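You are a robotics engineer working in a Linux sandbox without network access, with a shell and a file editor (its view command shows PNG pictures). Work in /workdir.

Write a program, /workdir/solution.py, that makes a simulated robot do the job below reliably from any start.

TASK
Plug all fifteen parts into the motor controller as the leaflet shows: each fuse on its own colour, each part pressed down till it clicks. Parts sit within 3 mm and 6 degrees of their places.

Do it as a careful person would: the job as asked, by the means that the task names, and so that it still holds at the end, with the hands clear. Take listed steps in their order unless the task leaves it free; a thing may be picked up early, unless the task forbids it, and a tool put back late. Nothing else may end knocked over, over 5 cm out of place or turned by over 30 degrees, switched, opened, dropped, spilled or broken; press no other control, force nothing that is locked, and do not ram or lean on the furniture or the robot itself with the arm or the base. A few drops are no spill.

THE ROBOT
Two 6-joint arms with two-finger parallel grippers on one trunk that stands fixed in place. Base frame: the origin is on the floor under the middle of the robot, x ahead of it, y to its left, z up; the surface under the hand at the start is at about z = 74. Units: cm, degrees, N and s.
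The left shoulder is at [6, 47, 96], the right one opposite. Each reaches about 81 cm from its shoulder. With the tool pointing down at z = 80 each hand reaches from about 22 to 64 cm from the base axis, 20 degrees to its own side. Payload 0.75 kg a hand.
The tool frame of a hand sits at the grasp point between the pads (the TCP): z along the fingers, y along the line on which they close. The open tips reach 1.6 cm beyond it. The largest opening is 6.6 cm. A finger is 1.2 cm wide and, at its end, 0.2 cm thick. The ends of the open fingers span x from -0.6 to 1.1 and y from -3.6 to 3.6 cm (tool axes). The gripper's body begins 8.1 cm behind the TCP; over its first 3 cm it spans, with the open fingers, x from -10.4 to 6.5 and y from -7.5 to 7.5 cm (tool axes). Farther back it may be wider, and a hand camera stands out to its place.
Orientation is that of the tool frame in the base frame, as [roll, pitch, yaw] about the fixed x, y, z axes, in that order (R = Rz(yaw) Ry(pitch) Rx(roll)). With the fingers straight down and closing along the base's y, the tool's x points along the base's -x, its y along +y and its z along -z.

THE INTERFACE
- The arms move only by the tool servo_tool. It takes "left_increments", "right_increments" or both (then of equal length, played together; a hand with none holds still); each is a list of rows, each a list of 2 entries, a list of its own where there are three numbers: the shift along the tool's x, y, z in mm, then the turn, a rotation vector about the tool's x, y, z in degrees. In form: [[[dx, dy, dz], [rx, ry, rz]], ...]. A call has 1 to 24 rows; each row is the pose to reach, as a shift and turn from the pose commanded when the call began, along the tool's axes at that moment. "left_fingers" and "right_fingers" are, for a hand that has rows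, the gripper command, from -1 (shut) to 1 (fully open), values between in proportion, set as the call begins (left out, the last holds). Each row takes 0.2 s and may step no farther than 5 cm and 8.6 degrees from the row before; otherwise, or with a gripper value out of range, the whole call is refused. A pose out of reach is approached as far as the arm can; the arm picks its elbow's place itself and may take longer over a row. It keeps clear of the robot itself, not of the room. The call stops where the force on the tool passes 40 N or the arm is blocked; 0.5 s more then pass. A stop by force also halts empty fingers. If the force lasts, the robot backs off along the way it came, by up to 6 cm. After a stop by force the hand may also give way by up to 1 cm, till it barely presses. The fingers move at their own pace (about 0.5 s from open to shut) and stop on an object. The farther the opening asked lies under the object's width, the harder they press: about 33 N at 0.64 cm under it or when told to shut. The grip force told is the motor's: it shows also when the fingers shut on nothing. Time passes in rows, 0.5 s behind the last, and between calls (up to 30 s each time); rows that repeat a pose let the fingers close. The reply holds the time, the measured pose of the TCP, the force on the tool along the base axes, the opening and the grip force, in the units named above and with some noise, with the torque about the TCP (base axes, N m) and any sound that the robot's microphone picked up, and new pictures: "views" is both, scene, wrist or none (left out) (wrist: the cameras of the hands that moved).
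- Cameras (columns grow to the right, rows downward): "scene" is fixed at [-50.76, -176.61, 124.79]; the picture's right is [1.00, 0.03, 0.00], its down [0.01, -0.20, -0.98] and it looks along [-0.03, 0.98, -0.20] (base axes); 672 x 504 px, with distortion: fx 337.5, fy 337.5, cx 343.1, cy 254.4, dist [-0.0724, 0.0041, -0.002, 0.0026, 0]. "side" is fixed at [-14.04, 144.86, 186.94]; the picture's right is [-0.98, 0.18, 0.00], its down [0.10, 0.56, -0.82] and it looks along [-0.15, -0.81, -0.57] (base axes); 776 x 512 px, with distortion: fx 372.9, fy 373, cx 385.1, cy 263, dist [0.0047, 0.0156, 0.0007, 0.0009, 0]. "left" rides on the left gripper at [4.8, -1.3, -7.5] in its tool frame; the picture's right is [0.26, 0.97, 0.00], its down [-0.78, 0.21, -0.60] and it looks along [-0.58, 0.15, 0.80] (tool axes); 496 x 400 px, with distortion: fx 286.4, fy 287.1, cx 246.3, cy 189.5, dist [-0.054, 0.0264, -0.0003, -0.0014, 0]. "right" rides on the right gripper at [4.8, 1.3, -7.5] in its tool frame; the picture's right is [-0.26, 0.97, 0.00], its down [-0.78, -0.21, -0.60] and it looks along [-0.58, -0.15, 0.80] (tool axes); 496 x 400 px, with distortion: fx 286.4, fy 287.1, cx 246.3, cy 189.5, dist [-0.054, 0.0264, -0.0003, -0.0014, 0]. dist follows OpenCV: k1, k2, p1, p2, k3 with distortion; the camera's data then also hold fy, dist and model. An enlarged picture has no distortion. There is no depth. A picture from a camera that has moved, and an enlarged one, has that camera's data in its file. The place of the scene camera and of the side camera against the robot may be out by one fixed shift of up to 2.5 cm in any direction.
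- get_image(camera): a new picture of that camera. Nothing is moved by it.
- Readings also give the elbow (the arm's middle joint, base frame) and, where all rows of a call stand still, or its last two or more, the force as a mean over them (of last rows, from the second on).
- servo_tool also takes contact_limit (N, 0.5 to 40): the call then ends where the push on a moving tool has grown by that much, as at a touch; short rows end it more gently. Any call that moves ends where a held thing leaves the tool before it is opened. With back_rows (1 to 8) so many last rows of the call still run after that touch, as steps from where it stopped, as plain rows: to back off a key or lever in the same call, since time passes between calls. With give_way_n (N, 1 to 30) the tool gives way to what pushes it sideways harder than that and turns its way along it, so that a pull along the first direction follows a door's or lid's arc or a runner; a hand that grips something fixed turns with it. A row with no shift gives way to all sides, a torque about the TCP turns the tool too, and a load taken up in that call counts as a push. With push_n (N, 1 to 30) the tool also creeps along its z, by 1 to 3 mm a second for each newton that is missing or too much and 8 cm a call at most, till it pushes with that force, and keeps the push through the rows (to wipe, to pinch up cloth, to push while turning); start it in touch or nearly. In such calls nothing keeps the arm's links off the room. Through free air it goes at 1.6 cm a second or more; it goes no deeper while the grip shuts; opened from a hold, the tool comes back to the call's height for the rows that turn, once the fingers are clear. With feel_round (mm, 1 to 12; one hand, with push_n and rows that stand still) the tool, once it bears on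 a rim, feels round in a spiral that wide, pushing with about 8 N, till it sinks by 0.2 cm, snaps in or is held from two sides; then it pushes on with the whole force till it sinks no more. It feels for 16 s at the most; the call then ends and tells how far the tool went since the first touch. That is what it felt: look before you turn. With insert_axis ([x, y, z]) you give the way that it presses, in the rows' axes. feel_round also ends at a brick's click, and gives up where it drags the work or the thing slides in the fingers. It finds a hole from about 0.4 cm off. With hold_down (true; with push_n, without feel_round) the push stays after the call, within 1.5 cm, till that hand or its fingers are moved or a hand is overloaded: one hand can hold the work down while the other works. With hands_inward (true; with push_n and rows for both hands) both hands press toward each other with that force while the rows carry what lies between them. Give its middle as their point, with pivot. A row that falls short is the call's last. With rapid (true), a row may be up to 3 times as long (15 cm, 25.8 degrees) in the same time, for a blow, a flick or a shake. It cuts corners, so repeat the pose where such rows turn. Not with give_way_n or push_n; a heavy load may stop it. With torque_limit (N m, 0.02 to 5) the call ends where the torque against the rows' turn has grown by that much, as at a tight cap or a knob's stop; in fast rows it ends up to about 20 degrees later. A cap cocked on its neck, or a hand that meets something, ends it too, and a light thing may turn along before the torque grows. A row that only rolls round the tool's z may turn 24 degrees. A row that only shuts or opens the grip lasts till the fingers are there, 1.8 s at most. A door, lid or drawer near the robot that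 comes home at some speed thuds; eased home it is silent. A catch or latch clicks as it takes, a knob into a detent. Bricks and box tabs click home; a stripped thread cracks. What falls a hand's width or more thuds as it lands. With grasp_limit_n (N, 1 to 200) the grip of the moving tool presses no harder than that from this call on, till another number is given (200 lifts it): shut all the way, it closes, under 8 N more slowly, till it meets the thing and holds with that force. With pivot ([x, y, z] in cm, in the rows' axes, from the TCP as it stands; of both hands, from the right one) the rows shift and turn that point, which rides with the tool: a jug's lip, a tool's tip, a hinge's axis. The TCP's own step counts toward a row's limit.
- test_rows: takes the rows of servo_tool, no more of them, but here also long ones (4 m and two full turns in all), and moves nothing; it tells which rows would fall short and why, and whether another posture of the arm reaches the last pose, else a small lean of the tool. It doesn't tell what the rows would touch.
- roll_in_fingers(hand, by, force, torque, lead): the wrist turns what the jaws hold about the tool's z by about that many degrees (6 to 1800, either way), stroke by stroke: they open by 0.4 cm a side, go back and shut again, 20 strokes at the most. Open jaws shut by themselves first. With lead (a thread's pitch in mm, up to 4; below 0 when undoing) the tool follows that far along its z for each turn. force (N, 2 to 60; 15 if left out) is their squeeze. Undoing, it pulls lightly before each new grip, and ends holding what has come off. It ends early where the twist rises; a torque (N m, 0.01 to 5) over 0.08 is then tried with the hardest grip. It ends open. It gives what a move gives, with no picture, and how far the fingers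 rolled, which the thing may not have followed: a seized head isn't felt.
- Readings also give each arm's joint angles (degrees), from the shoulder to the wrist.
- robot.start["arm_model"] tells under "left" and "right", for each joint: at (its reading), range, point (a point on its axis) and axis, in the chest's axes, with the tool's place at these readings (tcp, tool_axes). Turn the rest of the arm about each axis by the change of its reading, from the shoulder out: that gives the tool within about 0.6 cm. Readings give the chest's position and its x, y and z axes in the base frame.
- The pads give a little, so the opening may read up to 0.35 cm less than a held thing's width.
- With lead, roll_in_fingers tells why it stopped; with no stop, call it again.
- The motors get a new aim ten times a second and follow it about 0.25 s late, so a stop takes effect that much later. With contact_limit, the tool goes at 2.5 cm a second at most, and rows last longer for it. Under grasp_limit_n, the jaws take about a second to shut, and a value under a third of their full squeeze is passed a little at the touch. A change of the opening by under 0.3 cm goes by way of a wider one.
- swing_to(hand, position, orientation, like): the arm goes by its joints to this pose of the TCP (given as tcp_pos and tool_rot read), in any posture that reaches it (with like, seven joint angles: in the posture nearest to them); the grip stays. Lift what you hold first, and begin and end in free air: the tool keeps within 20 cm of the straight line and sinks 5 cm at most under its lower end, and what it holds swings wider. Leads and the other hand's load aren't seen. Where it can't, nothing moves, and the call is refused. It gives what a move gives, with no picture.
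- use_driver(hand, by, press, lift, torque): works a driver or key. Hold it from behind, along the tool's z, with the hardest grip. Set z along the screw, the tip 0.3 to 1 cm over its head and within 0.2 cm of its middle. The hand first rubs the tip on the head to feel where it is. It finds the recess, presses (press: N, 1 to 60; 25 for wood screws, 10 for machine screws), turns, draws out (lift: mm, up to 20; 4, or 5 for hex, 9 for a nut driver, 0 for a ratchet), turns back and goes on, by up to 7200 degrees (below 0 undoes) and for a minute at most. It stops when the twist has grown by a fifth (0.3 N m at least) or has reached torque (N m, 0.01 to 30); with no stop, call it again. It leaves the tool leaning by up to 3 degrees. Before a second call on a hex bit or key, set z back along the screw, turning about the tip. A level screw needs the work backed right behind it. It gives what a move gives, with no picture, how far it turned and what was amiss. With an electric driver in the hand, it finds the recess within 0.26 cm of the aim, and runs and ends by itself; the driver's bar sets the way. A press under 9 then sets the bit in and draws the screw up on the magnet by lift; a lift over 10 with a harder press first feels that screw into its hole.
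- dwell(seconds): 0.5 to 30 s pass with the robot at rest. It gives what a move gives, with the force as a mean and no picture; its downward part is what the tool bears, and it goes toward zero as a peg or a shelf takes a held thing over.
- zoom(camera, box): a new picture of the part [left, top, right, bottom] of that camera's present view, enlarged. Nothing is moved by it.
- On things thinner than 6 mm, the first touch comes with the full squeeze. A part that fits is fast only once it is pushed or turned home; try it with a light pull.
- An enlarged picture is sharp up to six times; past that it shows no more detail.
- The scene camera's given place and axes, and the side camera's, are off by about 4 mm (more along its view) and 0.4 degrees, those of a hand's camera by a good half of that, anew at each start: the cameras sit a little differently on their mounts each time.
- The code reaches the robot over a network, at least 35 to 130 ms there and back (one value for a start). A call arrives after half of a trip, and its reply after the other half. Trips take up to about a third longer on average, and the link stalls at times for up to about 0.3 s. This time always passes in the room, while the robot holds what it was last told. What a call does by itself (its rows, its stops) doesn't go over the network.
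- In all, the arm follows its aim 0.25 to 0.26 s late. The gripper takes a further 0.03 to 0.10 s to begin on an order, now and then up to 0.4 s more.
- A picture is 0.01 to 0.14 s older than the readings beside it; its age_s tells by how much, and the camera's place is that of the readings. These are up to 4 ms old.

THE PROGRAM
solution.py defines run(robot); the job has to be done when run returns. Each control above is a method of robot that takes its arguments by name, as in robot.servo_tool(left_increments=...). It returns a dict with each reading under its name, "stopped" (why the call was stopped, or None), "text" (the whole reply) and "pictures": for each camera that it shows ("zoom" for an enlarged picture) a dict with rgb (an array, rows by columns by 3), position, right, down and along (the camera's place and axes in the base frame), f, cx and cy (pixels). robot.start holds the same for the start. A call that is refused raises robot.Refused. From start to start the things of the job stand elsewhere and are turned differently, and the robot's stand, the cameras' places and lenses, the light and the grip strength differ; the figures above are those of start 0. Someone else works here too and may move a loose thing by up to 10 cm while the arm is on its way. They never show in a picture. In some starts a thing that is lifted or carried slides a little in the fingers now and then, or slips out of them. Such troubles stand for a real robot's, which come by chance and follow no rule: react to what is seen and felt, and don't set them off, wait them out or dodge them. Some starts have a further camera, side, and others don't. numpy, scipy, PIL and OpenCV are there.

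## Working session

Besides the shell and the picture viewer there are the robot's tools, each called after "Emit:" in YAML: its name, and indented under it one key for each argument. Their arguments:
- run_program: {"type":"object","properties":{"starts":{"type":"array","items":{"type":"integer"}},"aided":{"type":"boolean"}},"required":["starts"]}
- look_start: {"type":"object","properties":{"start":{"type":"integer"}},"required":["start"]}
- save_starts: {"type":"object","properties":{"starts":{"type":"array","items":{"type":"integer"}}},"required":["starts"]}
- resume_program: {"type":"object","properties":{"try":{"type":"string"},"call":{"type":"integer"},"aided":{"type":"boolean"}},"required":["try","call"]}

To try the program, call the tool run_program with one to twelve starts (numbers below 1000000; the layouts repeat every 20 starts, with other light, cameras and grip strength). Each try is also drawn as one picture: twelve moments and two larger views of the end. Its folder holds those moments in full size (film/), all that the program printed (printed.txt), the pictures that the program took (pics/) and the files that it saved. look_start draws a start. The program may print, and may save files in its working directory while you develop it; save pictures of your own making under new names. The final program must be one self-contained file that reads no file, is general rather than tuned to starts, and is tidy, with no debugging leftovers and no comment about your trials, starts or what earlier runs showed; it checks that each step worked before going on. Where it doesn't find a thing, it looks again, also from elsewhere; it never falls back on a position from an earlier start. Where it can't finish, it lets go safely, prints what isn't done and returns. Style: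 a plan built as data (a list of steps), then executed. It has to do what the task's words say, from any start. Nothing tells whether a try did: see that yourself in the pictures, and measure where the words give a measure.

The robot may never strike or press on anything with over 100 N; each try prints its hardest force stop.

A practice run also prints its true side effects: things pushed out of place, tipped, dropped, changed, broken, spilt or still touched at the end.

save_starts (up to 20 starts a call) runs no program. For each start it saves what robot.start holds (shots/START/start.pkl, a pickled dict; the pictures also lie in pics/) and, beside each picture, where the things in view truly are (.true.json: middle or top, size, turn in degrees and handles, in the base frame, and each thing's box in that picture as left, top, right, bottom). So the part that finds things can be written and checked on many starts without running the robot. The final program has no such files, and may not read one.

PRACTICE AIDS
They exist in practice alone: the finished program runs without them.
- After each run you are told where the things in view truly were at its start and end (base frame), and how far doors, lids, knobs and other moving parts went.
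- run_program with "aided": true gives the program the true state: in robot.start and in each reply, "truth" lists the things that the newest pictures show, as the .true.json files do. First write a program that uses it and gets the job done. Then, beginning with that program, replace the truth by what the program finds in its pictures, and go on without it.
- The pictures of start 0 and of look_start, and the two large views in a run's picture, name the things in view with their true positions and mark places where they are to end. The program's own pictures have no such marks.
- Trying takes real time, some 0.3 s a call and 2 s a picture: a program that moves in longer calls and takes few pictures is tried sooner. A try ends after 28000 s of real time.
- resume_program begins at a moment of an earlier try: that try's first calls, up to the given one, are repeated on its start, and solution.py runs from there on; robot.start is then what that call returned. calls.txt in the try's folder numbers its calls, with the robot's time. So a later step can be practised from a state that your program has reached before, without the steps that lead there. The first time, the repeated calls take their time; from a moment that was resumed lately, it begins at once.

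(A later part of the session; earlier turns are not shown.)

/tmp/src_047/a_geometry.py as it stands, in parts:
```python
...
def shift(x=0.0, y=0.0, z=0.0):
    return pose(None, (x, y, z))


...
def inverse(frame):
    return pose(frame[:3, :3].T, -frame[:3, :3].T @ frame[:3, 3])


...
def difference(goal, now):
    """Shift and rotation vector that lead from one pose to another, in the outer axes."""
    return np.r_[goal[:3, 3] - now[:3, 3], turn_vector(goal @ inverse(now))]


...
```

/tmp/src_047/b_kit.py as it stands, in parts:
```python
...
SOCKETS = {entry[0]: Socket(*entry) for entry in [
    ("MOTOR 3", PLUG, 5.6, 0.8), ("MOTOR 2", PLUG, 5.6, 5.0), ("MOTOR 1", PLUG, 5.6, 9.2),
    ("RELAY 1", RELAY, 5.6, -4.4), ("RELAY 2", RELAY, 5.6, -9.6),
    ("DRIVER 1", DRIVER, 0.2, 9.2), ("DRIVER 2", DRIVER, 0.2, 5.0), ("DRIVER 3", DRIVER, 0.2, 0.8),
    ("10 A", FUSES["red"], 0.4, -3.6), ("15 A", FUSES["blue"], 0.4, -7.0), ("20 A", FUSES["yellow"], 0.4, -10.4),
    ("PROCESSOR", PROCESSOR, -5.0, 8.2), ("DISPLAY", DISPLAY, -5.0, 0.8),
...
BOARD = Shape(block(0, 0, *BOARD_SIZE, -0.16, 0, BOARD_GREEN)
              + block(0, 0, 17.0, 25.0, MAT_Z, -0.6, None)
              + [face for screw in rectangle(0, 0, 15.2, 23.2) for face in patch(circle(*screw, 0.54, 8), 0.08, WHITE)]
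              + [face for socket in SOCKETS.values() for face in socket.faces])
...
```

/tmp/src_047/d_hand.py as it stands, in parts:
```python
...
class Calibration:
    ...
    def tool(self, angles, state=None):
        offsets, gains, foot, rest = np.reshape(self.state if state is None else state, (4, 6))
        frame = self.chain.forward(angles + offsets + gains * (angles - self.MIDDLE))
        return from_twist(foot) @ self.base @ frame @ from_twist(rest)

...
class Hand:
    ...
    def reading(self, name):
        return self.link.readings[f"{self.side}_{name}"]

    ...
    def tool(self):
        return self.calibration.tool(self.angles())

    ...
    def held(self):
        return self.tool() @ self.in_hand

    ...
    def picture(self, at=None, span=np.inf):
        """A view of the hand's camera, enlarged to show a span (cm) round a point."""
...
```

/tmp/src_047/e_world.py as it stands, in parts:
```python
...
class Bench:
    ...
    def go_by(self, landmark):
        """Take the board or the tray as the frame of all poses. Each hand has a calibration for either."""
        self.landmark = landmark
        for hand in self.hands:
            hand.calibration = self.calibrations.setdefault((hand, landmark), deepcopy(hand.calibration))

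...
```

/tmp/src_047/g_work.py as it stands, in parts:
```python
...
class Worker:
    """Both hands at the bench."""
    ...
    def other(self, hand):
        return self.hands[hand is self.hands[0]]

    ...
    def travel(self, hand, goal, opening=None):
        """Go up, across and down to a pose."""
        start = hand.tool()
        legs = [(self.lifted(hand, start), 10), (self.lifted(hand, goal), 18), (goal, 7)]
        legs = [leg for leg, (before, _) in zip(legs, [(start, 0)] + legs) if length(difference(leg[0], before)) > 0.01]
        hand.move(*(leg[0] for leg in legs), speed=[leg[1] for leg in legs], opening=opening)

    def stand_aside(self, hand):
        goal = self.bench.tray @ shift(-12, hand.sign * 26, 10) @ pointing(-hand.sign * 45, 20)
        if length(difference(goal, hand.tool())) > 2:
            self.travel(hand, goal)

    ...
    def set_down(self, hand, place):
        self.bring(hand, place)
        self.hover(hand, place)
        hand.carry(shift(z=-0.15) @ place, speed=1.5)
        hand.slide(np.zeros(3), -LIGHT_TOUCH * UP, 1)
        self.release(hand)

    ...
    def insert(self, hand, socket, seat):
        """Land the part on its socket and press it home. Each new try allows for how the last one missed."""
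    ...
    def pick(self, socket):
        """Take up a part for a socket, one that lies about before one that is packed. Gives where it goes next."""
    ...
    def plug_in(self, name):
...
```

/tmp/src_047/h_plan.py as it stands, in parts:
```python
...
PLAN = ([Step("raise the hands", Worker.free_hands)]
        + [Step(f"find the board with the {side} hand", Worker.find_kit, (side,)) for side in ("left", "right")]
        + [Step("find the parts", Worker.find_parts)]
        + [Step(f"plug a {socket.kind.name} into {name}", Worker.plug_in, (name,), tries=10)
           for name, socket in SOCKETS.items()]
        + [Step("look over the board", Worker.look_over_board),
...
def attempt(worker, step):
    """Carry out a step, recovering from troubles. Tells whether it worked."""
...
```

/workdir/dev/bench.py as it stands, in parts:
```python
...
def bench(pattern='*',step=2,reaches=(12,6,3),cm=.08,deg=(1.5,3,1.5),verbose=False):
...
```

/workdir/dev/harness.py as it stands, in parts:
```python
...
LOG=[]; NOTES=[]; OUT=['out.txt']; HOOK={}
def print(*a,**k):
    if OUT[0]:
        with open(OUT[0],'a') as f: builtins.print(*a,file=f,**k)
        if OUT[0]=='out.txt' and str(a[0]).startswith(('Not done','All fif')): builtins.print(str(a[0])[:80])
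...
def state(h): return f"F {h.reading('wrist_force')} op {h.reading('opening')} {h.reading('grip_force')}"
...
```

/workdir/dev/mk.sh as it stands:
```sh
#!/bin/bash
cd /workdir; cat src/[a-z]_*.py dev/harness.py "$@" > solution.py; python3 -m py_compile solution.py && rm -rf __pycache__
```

Emit:
run_program:
  starts: [84,93,95,77]
  aided: true

```text
start 84: the program ran to its end; ended at 256 s after 224 calls; force stops 0; side effects: none; picture: runs/050_start84/film.png
truly, at the start (base frame, cm): processor module middle [49.0, -24.3, 76.1], turned -90.0 degrees; display module middle [63.0, 24.5, 76.2], turned -90.0 degrees; driver module middle [56.0, 26.9, 76.4], turned -90.0 degrees; driver module middle [56.0, 21.6, 76.4], turned -90.0 degrees; driver module middle [56.0, 16.3, 76.4], turned -90.0 degrees; terminal plug middle [63.0, -17.3, 76.5], turned -90.0 degrees; terminal plug middle [63.0, -22.6, 76.5], turned -90.0 degrees; terminal plug middle [63.0, -27.9, 76.5], turned -90.0 degrees; plug-in relay middle [49.0, 25.0, 77.3], turned -90.0 degrees; plug-in relay middle [49.0, 17.5, 77.3], turned -90.0 degrees; red fuse middle [56.0, -22.6, 76.2], turned -90.0 degrees; blue fuse middle [56.0, -27.9, 76.2], turned -90.0 degrees; yellow fuse middle [56.0, -17.3, 76.2], turned -90.0 degrees; encoder knob middle [63.0, 17.0, 76.8], turned -90.0 degrees; encoder knob middle [49.0, -17.3, 76.8], turned -90.0 degrees; cup carrier middle [52.5, 59.5, 76.9], turned -90.0 degrees
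truly, at the end (base frame, cm): processor module middle [49.0, -24.3, 76.1], turned -90.0 degrees; display module middle [63.0, 24.5, 76.2], turned -90.0 degrees; driver module middle [56.0, 26.9, 76.4], turned -90.0 degrees; driver module middle [56.0, 21.6, 76.4], turned -90.0 degrees; driver module middle [56.0, 16.3, 76.4], turned -90.0 degrees; terminal plug middle [63.0, -17.3, 76.5], turned -90.0 degrees; terminal plug middle [63.0, -22.6, 76.5], turned -90.0 degrees; terminal plug middle [63.0, -27.9, 76.5], turned -90.0 degrees; plug-in relay middle [49.0, 25.0, 77.3], turned -90.0 degrees; plug-in relay middle [49.0, 17.5, 77.3], turned -90.0 degrees; blue fuse middle [56.0, -27.9, 76.2], turned -90.0 degrees; yellow fuse middle [56.0, -17.3, 76.2], turned -90.0 degrees; encoder knob middle [64.1, 15.8, 76.8], turned -93.0 degrees; encoder knob middle [49.3, -17.8, 76.8], turned -90.0 degrees; small black lid middle [46.8, 35.4, 75.8], turned -90.0 degrees; controller main board middle [55.0, -0.5, 76.7], turned -90.0 degrees
calls 225 real 353 cpu 14 clicks 0

start 93: the program ran to its end; ended at 250 s after 220 calls; force stops 0; side effects: none; picture: runs/050_start93/film.png
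truly, at the start (base frame, cm): processor module middle [49.0, -24.3, 76.1], turned -90.0 degrees; display module middle [63.0, 24.5, 76.2], turned -90.0 degrees; driver module middle [56.0, 26.9, 76.4], turned -90.0 degrees; driver module middle [56.0, 21.6, 76.4], turned -90.0 degrees; driver module middle [56.0, 16.3, 76.4], turned -90.0 degrees; terminal plug middle [63.0, -17.3, 76.5], turned -90.0 degrees; terminal plug middle [63.0, -22.6, 76.5], turned -90.0 degrees; terminal plug middle [63.0, -27.9, 76.5], turned -90.0 degrees; plug-in relay middle [49.0, 25.0, 77.3], turned -90.0 degrees; plug-in relay middle [49.0, 17.5, 77.3], turned -90.0 degrees; red fuse middle [56.0, -22.6, 76.2], turned -90.0 degrees; blue fuse middle [56.0, -27.9, 76.2], turned -90.0 degrees; yellow fuse middle [56.0, -17.3, 76.2], turned -90.0 degrees; encoder knob middle [63.0, 17.0, 76.8], turned -90.0 degrees; encoder knob middle [49.0, -17.3, 76.8], turned -90.0 degrees; cup carrier middle [52.5, 59.5, 76.9], turned -90.0 degrees
truly, at the end (base frame, cm): processor module middle [49.0, -24.3, 76.1], turned -90.0 degrees; display module middle [63.0, 24.5, 76.2], turned -90.0 degrees; driver module middle [56.0, 26.9, 76.4], turned -90.0 degrees; driver module middle [56.0, 21.6, 76.4], turned -90.0 degrees; driver module middle [56.0, 16.3, 76.4], turned -90.0 degrees; terminal plug middle [63.0, -17.3, 76.5], turned -90.0 degrees; terminal plug middle [63.0, -22.6, 76.5], turned -90.0 degrees; terminal plug middle [63.0, -27.9, 76.5], turned -90.0 degrees; plug-in relay middle [49.0, 25.0, 77.3], turned -90.0 degrees; plug-in relay middle [49.0, 17.5, 77.3], turned -90.0 degrees; red fuse middle [56.0, -22.6, 76.2], turned -90.0 degrees; blue fuse middle [56.0, -27.9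, 76.2], turned -90.0 degrees; yellow fuse middle [56.0, -17.3, 76.2], turned -90.0 degrees; encoder knob middle [63.7, 16.0, 76.8], turned -94.0 degrees; encoder knob middle [49.4, -17.3, 76.8], turned -90.0 degrees; small black lid middle [46.8, 35.4, 75.8], turned -90.0 degrees
calls 221 real 335 cpu 15 clicks 0

start 95: the program ran to its end; ended at 248 s after 220 calls; force stops 0; side effects: none; picture: runs/050_start95/film.png
truly, at the start (base frame, cm): processor module middle [49.0, -24.3, 76.1], turned -90.0 degrees; display module middle [63.0, 24.5, 76.2], turned -90.0 degrees; driver module middle [56.0, 26.9, 76.4], turned -90.0 degrees; driver module middle [56.0, 21.6, 76.4], turned -90.0 degrees; driver module middle [56.0, 16.3, 76.4], turned -90.0 degrees; terminal plug middle [63.0, -17.3, 76.5], turned -90.0 degrees; terminal plug middle [63.0, -22.6, 76.5], turned -90.0 degrees; terminal plug middle [63.0, -27.9, 76.5], turned -90.0 degrees; plug-in relay middle [49.0, 25.0, 77.3], turned -90.0 degrees; plug-in relay middle [49.0, 17.5, 77.3], turned -90.0 degrees; red fuse middle [56.0, -22.6, 76.2], turned -90.0 degrees; blue fuse middle [56.0, -27.9, 76.2], turned -90.0 degrees; yellow fuse middle [56.0, -17.3, 76.2], turned -90.0 degrees; encoder knob middle [63.0, 17.0, 76.8], turned -90.0 degrees; encoder knob middle [49.0, -17.3, 76.8], turned -90.0 degrees; controller main board middle [55.0, -0.5, 76.7], turned -90.0 degrees
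truly, at the end (base frame, cm): processor module middle [49.0, -24.3, 76.1], turned -90.0 degrees; display module middle [63.0, 24.5, 76.2], turned -90.0 degrees; driver module middle [56.0, 26.9, 76.4], turned -90.0 degrees; driver module middle [56.0, 21.6, 76.4], turned -90.0 degrees; driver module middle [56.0, 16.3, 76.4], turned -90.0 degrees; terminal plug middle [63.0, -17.3, 76.5], turned -90.0 degrees; terminal plug middle [63.0, -22.6, 76.5], turned -90.0 degrees; terminal plug middle [63.0, -27.9, 76.5], turned -90.0 degrees; plug-in relay middle [49.0, 25.0, 77.3], turned -90.0 degrees; plug-in relay middle [49.0, 17.5, 77.3], turned -90.0 degrees; blue fuse middle [56.0, -27.9, 76.2], turned -90.0 degrees; yellow fuse middle [56.0, -17.3, 76.2], turned -90.0 degrees; encoder knob middle [63.3, 16.6, 76.8], turned -95.0 degrees; encoder knob middle [48.9, -17.5, 76.8], turned -87.0 degrees; small black lid middle [46.8, 35.4, 75.8], turned -90.0 degrees; controller main board middle [55.0, -0.5, 76.7], turned -90.0 degrees
calls 221 real 337 cpu 15 clicks 0

start 77: the program ran to its end; ended at 270 s after 226 calls; force stops 0; side effects: none; picture: runs/050_start77/film.png
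truly, at the start (base frame, cm): processor module middle [49.0, -24.3, 76.1], turned -90.0 degrees; display module middle [63.0, 24.5, 76.2], turned -90.0 degrees; terminal plug middle [63.0, -17.3, 76.5], turned -90.0 degrees; terminal plug middle [63.0, -22.6, 76.5], turned -90.0 degrees; terminal plug middle [63.0, -27.9, 76.5], turned -90.0 degrees; plug-in relay middle [49.0, 25.0, 77.3], turned -90.0 degrees; plug-in relay middle [49.0, 17.5, 77.3], turned -90.0 degrees; red fuse middle [56.0, -22.6, 76.2], turned -90.0 degrees; blue fuse middle [56.0, -27.9, 76.2], turned -90.0 degrees; yellow fuse middle [56.0, -17.3, 76.2], turned -90.0 degrees; encoder knob middle [49.0, -17.3, 76.8], turned -90.0 degrees; cup carrier middle [52.5, 59.5, 76.9], turned -90.0 degrees; cup practice board middle [56.0, 61.0, 75.5], turned -90.0 degrees; black patch lead middle [44.8, -44.3, 74.3]; small black lid middle [47.5, 44.7, 75.8], turned -90.0 degrees; carrier handle middle [66.5, 59.5, 81.1], turned -90.0 degrees
truly, at the end (base frame, cm): processor module middle [49.0, -24.3, 76.1], turned -90.0 degrees; display module middle [63.0, 24.5, 76.2], turned -90.0 degrees; terminal plug middle [63.0, -17.3, 76.5], turned -90.0 degrees; terminal plug middle [63.0, -22.6, 76.5], turned -90.0 degrees; terminal plug middle [63.0, -27.9, 76.5], turned -90.0 degrees; plug-in relay middle [49.0, 25.0, 77.3], turned -90.0 degrees; plug-in relay middle [49.0, 17.5, 77.3], turned -90.0 degrees; red fuse middle [56.0, -22.6, 76.2], turned -90.0 degrees; yellow fuse middle [56.0, -17.3, 76.2], turned -90.0 degrees; encoder knob middle [49.2, -17.7, 76.8], turned -90.0 degrees; small black lid middle [46.8, 35.4, 75.8], turned -90.0 degrees; controller main board middle [55.0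, -0.5, 76.7], turned -90.0 degrees; controller kit board middle [56.0, -0.5, 75.0], turned -90.0 degrees; small black lid middle [58.5, 35.6, 75.8], turned -90.0 degrees; small black lid middle [47.5, 44.7, 75.8], turned -90.0 degrees; black patch plug middle [54.9, -39.8, 74.6], turned -90.0 degrees
calls 227 real 375 cpu 15 clicks 0
```

```bash
cd /workdir && cp /tmp/solution_048.py solution.py; grep -H "SPIN\|Error\|Trouble" runs/050_start*/out.txt | sed 's/runs.050_start//; s/.out.txt:SPIN//'
```

```text
77 47 SPEED [-0.12  0.11  0.01] [-0.01  0.02  0.13] 1.9 1.0 0.0
77 64 SPEED [-0.26  0.17 -0.13] [-0.31  0.   -0.08] 1.9 1.0 0.0
77 81 SPEED [-0.12  0.09  0.05] [-0.02 -0.    0.17] 1.9 1.0 0.0
77 98 SPEED [ 0.02 -0.07  0.1 ] [-0.27 -0.   -0.31] 1.9 0.0 0.0
77 117 SPEED [ 0.06 -0.24 -0.1 ] [ 0.07  0.   -0.01] 1.9 0.0 0.0
77 134 SPEED [ 0.19  0.06 -0.03] [ 0.19 -0.   -0.04] 1.9 -1.0 0.0
77 152 SPEED [-0.08 -0.19 -0.11] [-0.01  0.02 -0.06] 1.9 1.0 0.0
77 171 TORQUE [ 0.31 -0.04  0.02] [ 0.22  0.   -0.21] 1.86 0.0 0.0
77 190 TORQUE [ 0.06  0.12 -0.09] [-0.    0.   -0.15] 1.9 -1.0 0.0
77 207 TORQUE [-0.29 -0.24 -0.09] [-0.21  0.   -0.1 ] 1.9 1.0 -1.0
77 226 TORQUE [-0.34 -0.09  0.08] [-0.5   0.01 -0.03] 1.9 0.0 0.0
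84 47 SPEED [-0.19 -0.08 -0.08] [ 0.06 -0.    0.  ] 1.9 -1.0 0.0
84 66 SPEED [ 0.17  0.19 -0.11] [ 0.22  0.   -0.01] 1.9 0.0 0.0
84 83 SPEED [-0.26 -0.07 -0.06] [-0.39 -0.01 -0.1 ] 1.9 0.0 0.0
84 100 SPEED [-0.08 -0.16 -0.1 ] [-0.13  0.01 -0.14] 1.9 -1.0 1.0
84 118 SPEED [ 0.14  0.14 -0.08] [ 0.17  0.   -0.13] 1.9 0.0 -1.0
84 135 SPEED [-0.28  0.04 -0.09] [-0.2   0.01 -0.02] 1.9 0.0 0.0
84 153 SPEED [-0.14 -0.19 -0.09] [-0.13 -0.   -0.1 ] 1.9 -1.0 0.0
84 170 TORQUE [-0.15  0.23  0.14] [-0.13  0.    0.1 ] 1.9 0.0 0.0
84 188 TORQUE [ 0.12 -0.11  0.05] [ 0.2  -0.01  0.1 ] 1.9 0.0 -1.0
84 206 TORQUE [ 0.22 -0.08  0.04] [ 0.22  0.01 -0.  ] 1.9 -1.0 0.0
84 224 TORQUE [ 0.13 -0.17  0.09] [0.07 0.   0.09] 1.9 0.0 0.0
93 47 SPEED [ 0.2  -0.17 -0.  ] [ 0.15  0.   -0.06] 1.9 0.0 0.0
93 64 SPEED [-0.3  -0.12  0.05] [-0.4   0.   -0.11] 1.9 -1.0 1.0
93 81 SPEED [ 0.26  0.13 -0.01] [ 0.1  -0.01 -0.25] 1.9 0.0 0.0
93 98 SPEED [ 0.14 -0.11 -0.14] [ 0.02 -0.   -0.29] 1.87 -1.0 0.0
93 115 SPEED [ 0.29 -0.13  0.09] [0.29 0.01 0.02] 1.87 0.0 0.0
93 134 SPEED [0.18 0.21 0.05] [ 0.25  0.   -0.01] 1.9 0.0 -1.0
93 151 SPEED [-0.03 -0.02  0.03] [-0.12  0.   -0.22] 1.9 0.0 0.0
93 169 TORQUE [ 0.21  0.2  -0.01] [ 0.11  0.01 -0.15] 1.85 0.0 0.0
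93 186 TORQUE [ 0.13 -0.08  0.  ] [ 0.06  0.   -0.03] 1.9 0.0 0.0
93 203 TORQUE [-0.12  0.11  0.13] [ 0.02 -0.    0.18] 1.9 0.0 0.0
93 220 TORQUE [-0.12  0.2  -0.08] [-0.23  0.   -0.09] 1.9 0.0 0.0
95 47 SPEED [-0.12 -0.09  0.06] [-0.18 -0.    0.03] 1.89 0.0 0.0
95 64 SPEED [ 0.21  0.23 -0.01] [ 0.12  0.   -0.19] 1.89 0.0 0.0
95 81 SPEED [ 0.24  0.05 -0.14] [ 0.29 -0.   -0.22] 1.89 0.0 0.0
95 98 SPEED [ 0.23 -0.13 -0.12] [ 0.04 -0.   -0.29] 1.89 0.0 0.0
95 115 SPEED [ 0.01  0.17 -0.15] [-0.14 -0.   -0.24] 1.89 0.0 -1.0
95 133 SPEED [ 0.13  0.13 -0.07] [ 0.14  0.   -0.03] 1.89 -1.0 0.0
95 150 SPEED [ 0.29 -0.03 -0.07] [ 0.09  0.01 -0.29] 1.89 0.0 0.0
95 167 TORQUE [ 0.32 -0.18 -0.06] [ 0.3   0.01 -0.15] 1.66 1.0 1.0
95 184 TORQUE [-0.02  0.17  0.14] [-0.13  0.01 -0.01] 1.89 0.0 0.0
95 202 TORQUE [0.28 0.23 0.12] [ 0.14  0.   -0.02] 1.89 0.0 1.0
95 220 TORQUE [ 0.31 -0.11  0.09] [0.27 0.   0.08] 1.86 1.0 0.0
```

```bash
cd /workdir && cat > dev/e18.py <<'E'
def experiment(robot):
    w=Worker(robot)
    for s in PLAN[:4]: attempt(w,s)
    try: w.plug_in('MOTOR 3')
    except Trouble as t:
        print('TROUBLE',t)
        for h in w.hands: print(h.side,h.tool()[:3,3],h.tool()[:3,2],state(h))
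        for h in w.hands: h.picture()
E
dev/mk.sh dev/e18.py; grep -c "entered True" runs/04[1-7]_start*/out.txt | awk -F: '{s+=$2} END {print s}'; grep -H "entered False" runs/04[1-7]_start*/out.txt | sed 's/runs.//; s/.out.txt//'
```

```text
449
041_start41:785  entered False mm [ 3.3 -0.   0.6] rot [0.1 0.1 0. ]
041_start41:806  entered False mm [2.1 0.6 0.5] rot [1.  0.9 0.3]
041_start41:827  entered False mm [1.7 1.1 0.6] rot [ 0.  -0.5  0.6]
041_start41:848  entered False mm [2.1 0.  0.6] rot [-0.1 -1.9 -1. ]
041_start41:869  entered False mm [1.9 0.2 0.6] rot [ 0.6 -0.9 -0.6]
041_start49:50  entered False mm [ 2.9 -0.1  3.2] rot [ 0.5 -0.5 -0.1]
041_start49:293  entered False mm [ 1.2  2.2 -0. ] rot [-0.9 -0.7  1.7]
041_start49:546  entered False mm [-1.1  0.7 -1.2] rot [-2.2  1.4 -1.1]
041_start56:790  entered False mm [ 2.1 -1.2  0.9] rot [ 0.1 -1.5  0.4]
041_start57:275  entered False mm [ 1.1  1.3 -0.1] rot [-0.2 -1.3  0.8]
041_start57:555  entered False mm [-2.  -2.6 -3.3] rot [-0.3 -0.1 -0.1]
041_start57:791  entered False mm [ 2.3 -0.9  0.5] rot [ 1.2 -0.1 -1.2]
041_start58:215  entered False mm [3.9 1.1 2.7] rot [-0.6 -0.5 -0.1]
041_start58:803  entered False mm [ 1.7 -0.7  0.8] rot [-0.  -0.5  0.3]
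041_start61:536  entered False mm [ 3.1 -2.1  5.8] rot [ 0.1 -0.4 -0.2]
041_start62:319  entered False mm [-1.5 -3.4 -1.6] rot [-0.2  0.2 -0. ]
044_start65:539  entered False mm [ 1.   3.6 -5.5] rot [ 0.  -0.5  0.7]
044_start66:551  entered False mm [ 2.   2.8 -2.4] rot [ 0.5 -0.5  0.2]
044_start69:227  entered False mm [ 0.6  1.4 -1.3] rot [ 0.4 -3.8  0.7]
044_start71:212  entered False mm [ 2.1 -1.9  1.9] rot [-0.3 -0.2 -0.3]
044_start71:438  entered False mm [-3.2  0.8 -0.5] rot [ 0.5  0.4 -0. ]
044_start81:538  entered False mm [-3.9 -1.2 -4. ] rot [-0.4  0.4 -0.3]
```

Emit:
run_program:
  starts: [86]
  aided: true

```text
start 86: the program ran to its end; ended at 134 s after 98 calls; force stops 0; side effects: none; picture: runs/051_start86/film.png
truly, at the start (base frame, cm): processor module middle [49.0, -24.3, 76.1], turned -90.0 degrees; display module middle [63.0, 24.5, 76.2], turned -90.0 degrees; terminal plug middle [63.0, -17.3, 76.5], turned -90.0 degrees; terminal plug middle [63.0, -22.6, 76.5], turned -90.0 degrees; terminal plug middle [63.0, -27.9, 76.5], turned -90.0 degrees; plug-in relay middle [49.0, 25.0, 77.3], turned -90.0 degrees; plug-in relay middle [49.0, 17.5, 77.3], turned -90.0 degrees; red fuse middle [56.0, -22.6, 76.2], turned -90.0 degrees; blue fuse middle [56.0, -27.9, 76.2], turned -90.0 degrees; yellow fuse middle [56.0, -17.3, 76.2], turned -90.0 degrees; encoder knob middle [49.0, -17.3, 76.8], turned -90.0 degrees; cup carrier middle [52.5, 59.5, 76.9], turned -90.0 degrees; cup practice board middle [56.0, 61.0, 75.5], turned -90.0 degrees; small black lid middle [47.5, 44.7, 75.8], turned -90.0 degrees; carrier handle middle [66.5, 59.5, 81.1], turned -90.0 degrees; black patch lead middle [44.8, -44.3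, 74.3]
truly, at the end (base frame, cm): processor module middle [49.0, -24.3, 76.1], turned -90.0 degrees; display module middle [63.0, 24.5, 76.2], turned -90.0 degrees; driver module middle [56.0, 26.9, 76.4], turned -90.0 degrees; terminal plug middle [60.6, 0.3, 77.8], turned -90.0 degrees; terminal plug middle [63.0, -22.6, 76.5], turned -90.0 degrees; terminal plug middle [63.0, -27.9, 76.5], turned -90.0 degrees; plug-in relay middle [49.0, 25.0, 77.3], turned -90.0 degrees; plug-in relay middle [49.0, 17.5, 77.3], turned -90.0 degrees; encoder knob middle [49.0, -17.3, 76.8], turned -90.0 degrees; controller main board middle [55.0, -0.5, 76.7], turned -90.0 degrees; controller kit board middle [56.0, -0.5, 75.0], turned -90.0 degrees; controller leaflet middle [82.9, -1.3, 87.3], turned -89.0 degrees; black patch plug middle [54.9, -39.8, 74.6], turned -90.0 degrees; black patch lead middle [44.8, -44.3, 74.3]; small black lid middle [58.5, 35.6, 75.8], turned -90.0 degrees; black patch plug middle [54.9, -48.8, 74.6], turned -90.0 degrees
calls 99 real 204 cpu 24 clicks 1
```

```bash
cd /workdir && cp /tmp/solution_048.py solution.py; tail -22 runs/051_start86/out.txt | cut -c1-220
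```

```text
88   sight terminal plug 0.70 2.2 264 at [ 5.58  0.86  0.42  0.53  1.59 -0.17] by [ 0.    0.   -0.    0.13  0.29  0.04]
88   sight terminal plug 0.70 2.2 258 at [5.57 0.87 0.42 0.56 1.72 0.04] by [-0.    0.   -0.    0.16  0.42  0.25]
88  > seen mm [-0.6  0.4 -4.4] rot [ 0.5  1.6 -0.2] slip [ 0.   0.   0.  -0.   0.3 -0. ]
   # 89 servo_tool t 125.5 | heard: snap
89   press l 21 {} went [-0.02  0.04 -0.23  0.33  0.17  0.04] F [0.3, -0.8, 7.9] op 2.27 28.9 held [ 5.55  0.91  0.19  0.86  1.75 -0.13]
90   press l 21 {} went [-0.   -0.01 -0.02  0.07 -0.1   0.13] F [8.7, -8.8, 4.5] op 2.27 28.5 held [ 5.55  0.91  0.17  0.92  1.65 -0.  ]
92   reg l 0.64 857 [ 0.03 -0.03 -0.02 -0.1   0.04 -0.05] 
92   reg r 0.77 801 [ 0.   -0.    0.01 -0.04  0.01  0.  ] 
92   sight terminal plug 0.61 2.2 293 at [5.57 0.88 0.15 0.87 1.62 0.12] by [-0.    0.01  0.    0.05 -0.08  0.18]
92   sight terminal plug 0.61 2.1 295 at [5.57 0.88 0.15 0.95 1.55 0.31] by [-0.    0.01  0.    0.12 -0.15  0.36]
92  > seen mm [-0.7  0.5 -7.1] rot [0.9 1.6 0.1] slip [ 0.   0.  -0.1 -0.2 -0.1 -0.1]
92  home True  21
93   press l 1 {} went [-0.02  0.01  0.01 -0.03  0.15 -0.27] F [-1.4, 2.5, -2.3] op 2.27 28.2 held [ 5.55  0.89  0.16  0.84  1.77 -0.15]
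94   press l 1 {'grasp_limit_n': 1} went [-0.03 -0.    0.02  0.14  0.12  0.04] F [3.1, -4.4, -1.9] op 2.37 3.6 held [ 5.51  0.89  0.18  0.98  1.89 -0.12]
95   press l 1 {'opening': 3.27} went [-0.06  0.05 -0.09  0.35  0.16 -0.08] F [-2.3, 3.2, -1.2] op 3.2 0.0
96   move l [4.89 1.22 5.33] miss [-0.01  0.04  0.12  0.21  0.11 -0.05] F [16.9, -17.9, -9.4] op 3.2 0.1
97   reg l 0.85 601 [-0.02  0.   -0.01  0.11 -0.21 -0.01] 
98   reg r 0.81 765 [ 0.04 -0.01 -0.02  0.    0.02 -0.03] 
98   sight terminal plug 0.66 0.6 476 at [ 5.63  0.85  0.14  0.11 -0.53 -0.94] by [ 0.12 -0.04 -0.04 -0.88 -2.41 -0.84]
98   sight terminal plug 0.66 0.6 476 at [ 5.63  0.85  0.14  0.11 -0.53 -0.94] by [ 0.12 -0.04 -0.04 -0.88 -2.41 -0.83]
98   sight terminal plug 0.66 0.6 476 at [ 5.63  0.85  0.14  0.11 -0.54 -0.98] by [ 0.03  0.05  0.08  0.11 -0.54 -0.98]
98  released [ 0.3  0.5  0.8  0.1 -0.5 -0.9]
```

```bash
cd /workdir && grep -h "== MOTOR" runs/04[0-7]_start*/out.txt runs/051*/out.txt | grep seat | grep -v held | awk '{print $3,$4,$7,$8,$9}' | sort | uniq -c; grep -h "== MOTOR 3" runs/044_start*/out.txt runs/051*/out.txt | head -30; echo; for f in runs/04[0-7]_start*/out.txt; do awk -v f=$f '/== /{cur=$3" "$4" "$6" "$7" "$8} /> seen/{ s=$0; sub(/.*slip \[/,"",s); sub(/\]/,"",s); n=split(s,a," "); m=sqrt(a[1]^2+a[2]^2+a[3]^2); r=sqrt(a[4]^2+a[5]^2+a[6]^2); if (cur!="" && (m>3.5||r>7)) print f,cur,s; cur=""}' $f; done | sed 's/runs.//; s/.out.txt//' | head -50
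```

```text
     20 MOTOR 1 l 0 40
      4 MOTOR 1 l 0 45
     25 MOTOR 2 l -30 40
      3 MOTOR 2 l -30 45
      1 MOTOR 2 l 0 55
     13 MOTOR 3 l -30 45
     10 MOTOR 3 l -30 50
      6 MOTOR 3 r 30 40
      5 MOTOR 3 r 30 45
      3 MOTOR 3 r 30 50
31 == MOTOR 3 t 49 r 0 30 [  8. -17.] -> mat [ 0.  0. 30.] c19
56 == MOTOR 3 t 83 l -30 45 [-11.   0.] -> seat [0. 0. 0.] c10
31 == MOTOR 3 t 50 r 0 30 [  8. -17.] -> mat [ 0.  0. 30.] c19
57 == MOTOR 3 t 86 l -30 45 [-11.  -0.] -> seat [0. 0. 0.] c10
31 == MOTOR 3 t 48 r 0 30 [  8. -17.] -> mat [ 0.  0. 30.] c21
58 == MOTOR 3 t 86 l -30 50 [-11.   0.] -> seat [0. 0. 0.] c12
31 == MOTOR 3 t 46 r 0 30 [  8. -17.] -> mat [ 0.  0. 30.] c19
58 == MOTOR 3 t 82 l -30 45 [-11.   0.] -> seat [0. 0. 0.] c11
31 == MOTOR 3 t 47 r 0 30 [  8. -17.] -> mat [ 0.  0. 30.] c18
58 == MOTOR 3 t 86 l -30 45 [-11.   0.] -> seat [0. 0. 0.] c10
31 == MOTOR 3 t 51 r 0 30 [  8. -17.] -> mat [ 0.  0. 30.] c20
58 == MOTOR 3 t 92 l -30 50 [-11.   0.] -> seat [0. 0. 0.] c12
31 == MOTOR 3 t 46 r 0 30 [  8. -17.] -> mat [ 0.  0. 30.] c20
57 == MOTOR 3 t 80 l -30 45 [-11.   0.] -> seat [0. 0. 0.] c11
31 == MOTOR 3 t 44 r 0 30 [  8. -17.] -> mat [ 0.  0. 30.] c19
58 == MOTOR 3 t 79 l -30 45 [-11.  -0.] -> seat [0. 0. 0.] c11
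31 == MOTOR 3 t 44 r 0 30 [  8. -17.] -> mat [ 0.  0. 30.] c19
56 == MOTOR 3 t 75 l -30 45 [-11.   0.] -> seat [0. 0. 0.] c11
31 == MOTOR 3 t 48 r 0 25 [  8. -17.] -> mat [ 0.  0. 60.] c18
58 == MOTOR 3 t 83 r 30 45 [-11.   0.] -> seat [0. 0. 0.] c10
31 == MOTOR 3 t 49 r 0 25 [  8. -17.] -> mat [ 0.  0. 30.] c18
57 == MOTOR 3 t 84 l -30 45 [-11.   0.] -> seat [0. 0. 0.] c10
31 == MOTOR 3 t 46 r 0 30 [  8. -17.] -> mat [0. 0. 0.] c22
57 == MOTOR 3 t 80 l -30 50 [-11.  -0.] -> seat [0. 0. 0.] c14
31 == MOTOR 3 t 47 r 0 30 [  8. -17.] -> mat [ 0.  0. 30.] c21
58 == MOTOR 3 t 84 l -30 50 [-11.   0.] -> seat [0. 0. 0.] c12

041_start55 PROCESSOR t r 0 20  1.6  0.1  0.8 -7.1 -0.8  2.8
041_start56 15 A 653 r 0 -1.7  0.2  3.1 -0.4 -0.5  0.5
041_start56 TORQUE t r 0 25  0.9  0.2 -3.6 -1.3 -0.2  0.5
041_start59 TORQUE t r 0 25  0.2 -0.1 -3.5  0.7  0.4 -0.4
043_start60 MOTOR 3 48 r 0  1.6  0.2  3.7  0.1 -2.7  0.9
044_start67 RELAY 1 324 r 0  1.6 -0.1  4.   0.6 -2.1  0.7
044_start68 TORQUE t r 0 25  1.4 -0.  -3.4  0.6  0.  -0.4
044_start74 DRIVER 1 481 l 0  2.9  0.3  2.5 -0.2  4.3  0.3
047_start43 MOTOR 2 106 r 90 -0.7 -1.3 -0.1  6.2 -2.3  4.4
047_start52 15 A 607 r 270  2.1  0.  -3.4  0.7  3.2 -2.9
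```

```bash
cd /workdir && cat > dev/e19.py <<'E'
def experiment(robot):
    w=Worker(robot)
    for s in PLAN[:4]: attempt(w,s)
    S=SOCKETS['MOTOR 3']
    def plugs(h):
        h.picture(); return [(x['centre'],x.get('yaw')) for x in LOG[-1][2].get('truth') or [] if 'terminal' in x['name'] and x['centre'][1]>-20]
    def trips(tag,h,a,b,n):
        ops=[]
        try:
            w.bench.go_by(BOARD); w.stand_aside(w.other(h))
            w.travel(h,a@inverse(h.in_hand)); t0=plugs(h); p0=h.held()
            for i in range(n):
                for p in (b,a):
                    w.travel(h,p@inverse(h.in_hand)); ops.append(h.reading('opening'))
            print('END',tag,len(ops),'op',ops[0],min(ops),ops[-1],h.reading('grip_force'),t0,plugs(h),difference(h.held(),p0)[:3])
        except Trouble as t:
            print('END LOST',tag,len(ops),str(t)[:40],h.held()[:3,3],h.reading('opening'),plugs(h),plugs(w.other(h))); raise
    move=w.pick(S); h=move.grasp.hand
    w.set_down(h,move.place)
    move=w.pick(S); h=move.grasp.hand; a=shift(z=1)@h.held(); b=shift(z=2.2)@S.seat
    trips('corner %s %d'%(h.side[0],move.grasp.yaw),h,a,b,20)
    w.insert(h,S,S.seat)
E
dev/mk.sh dev/e19.py
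```

```text
(no output)
```

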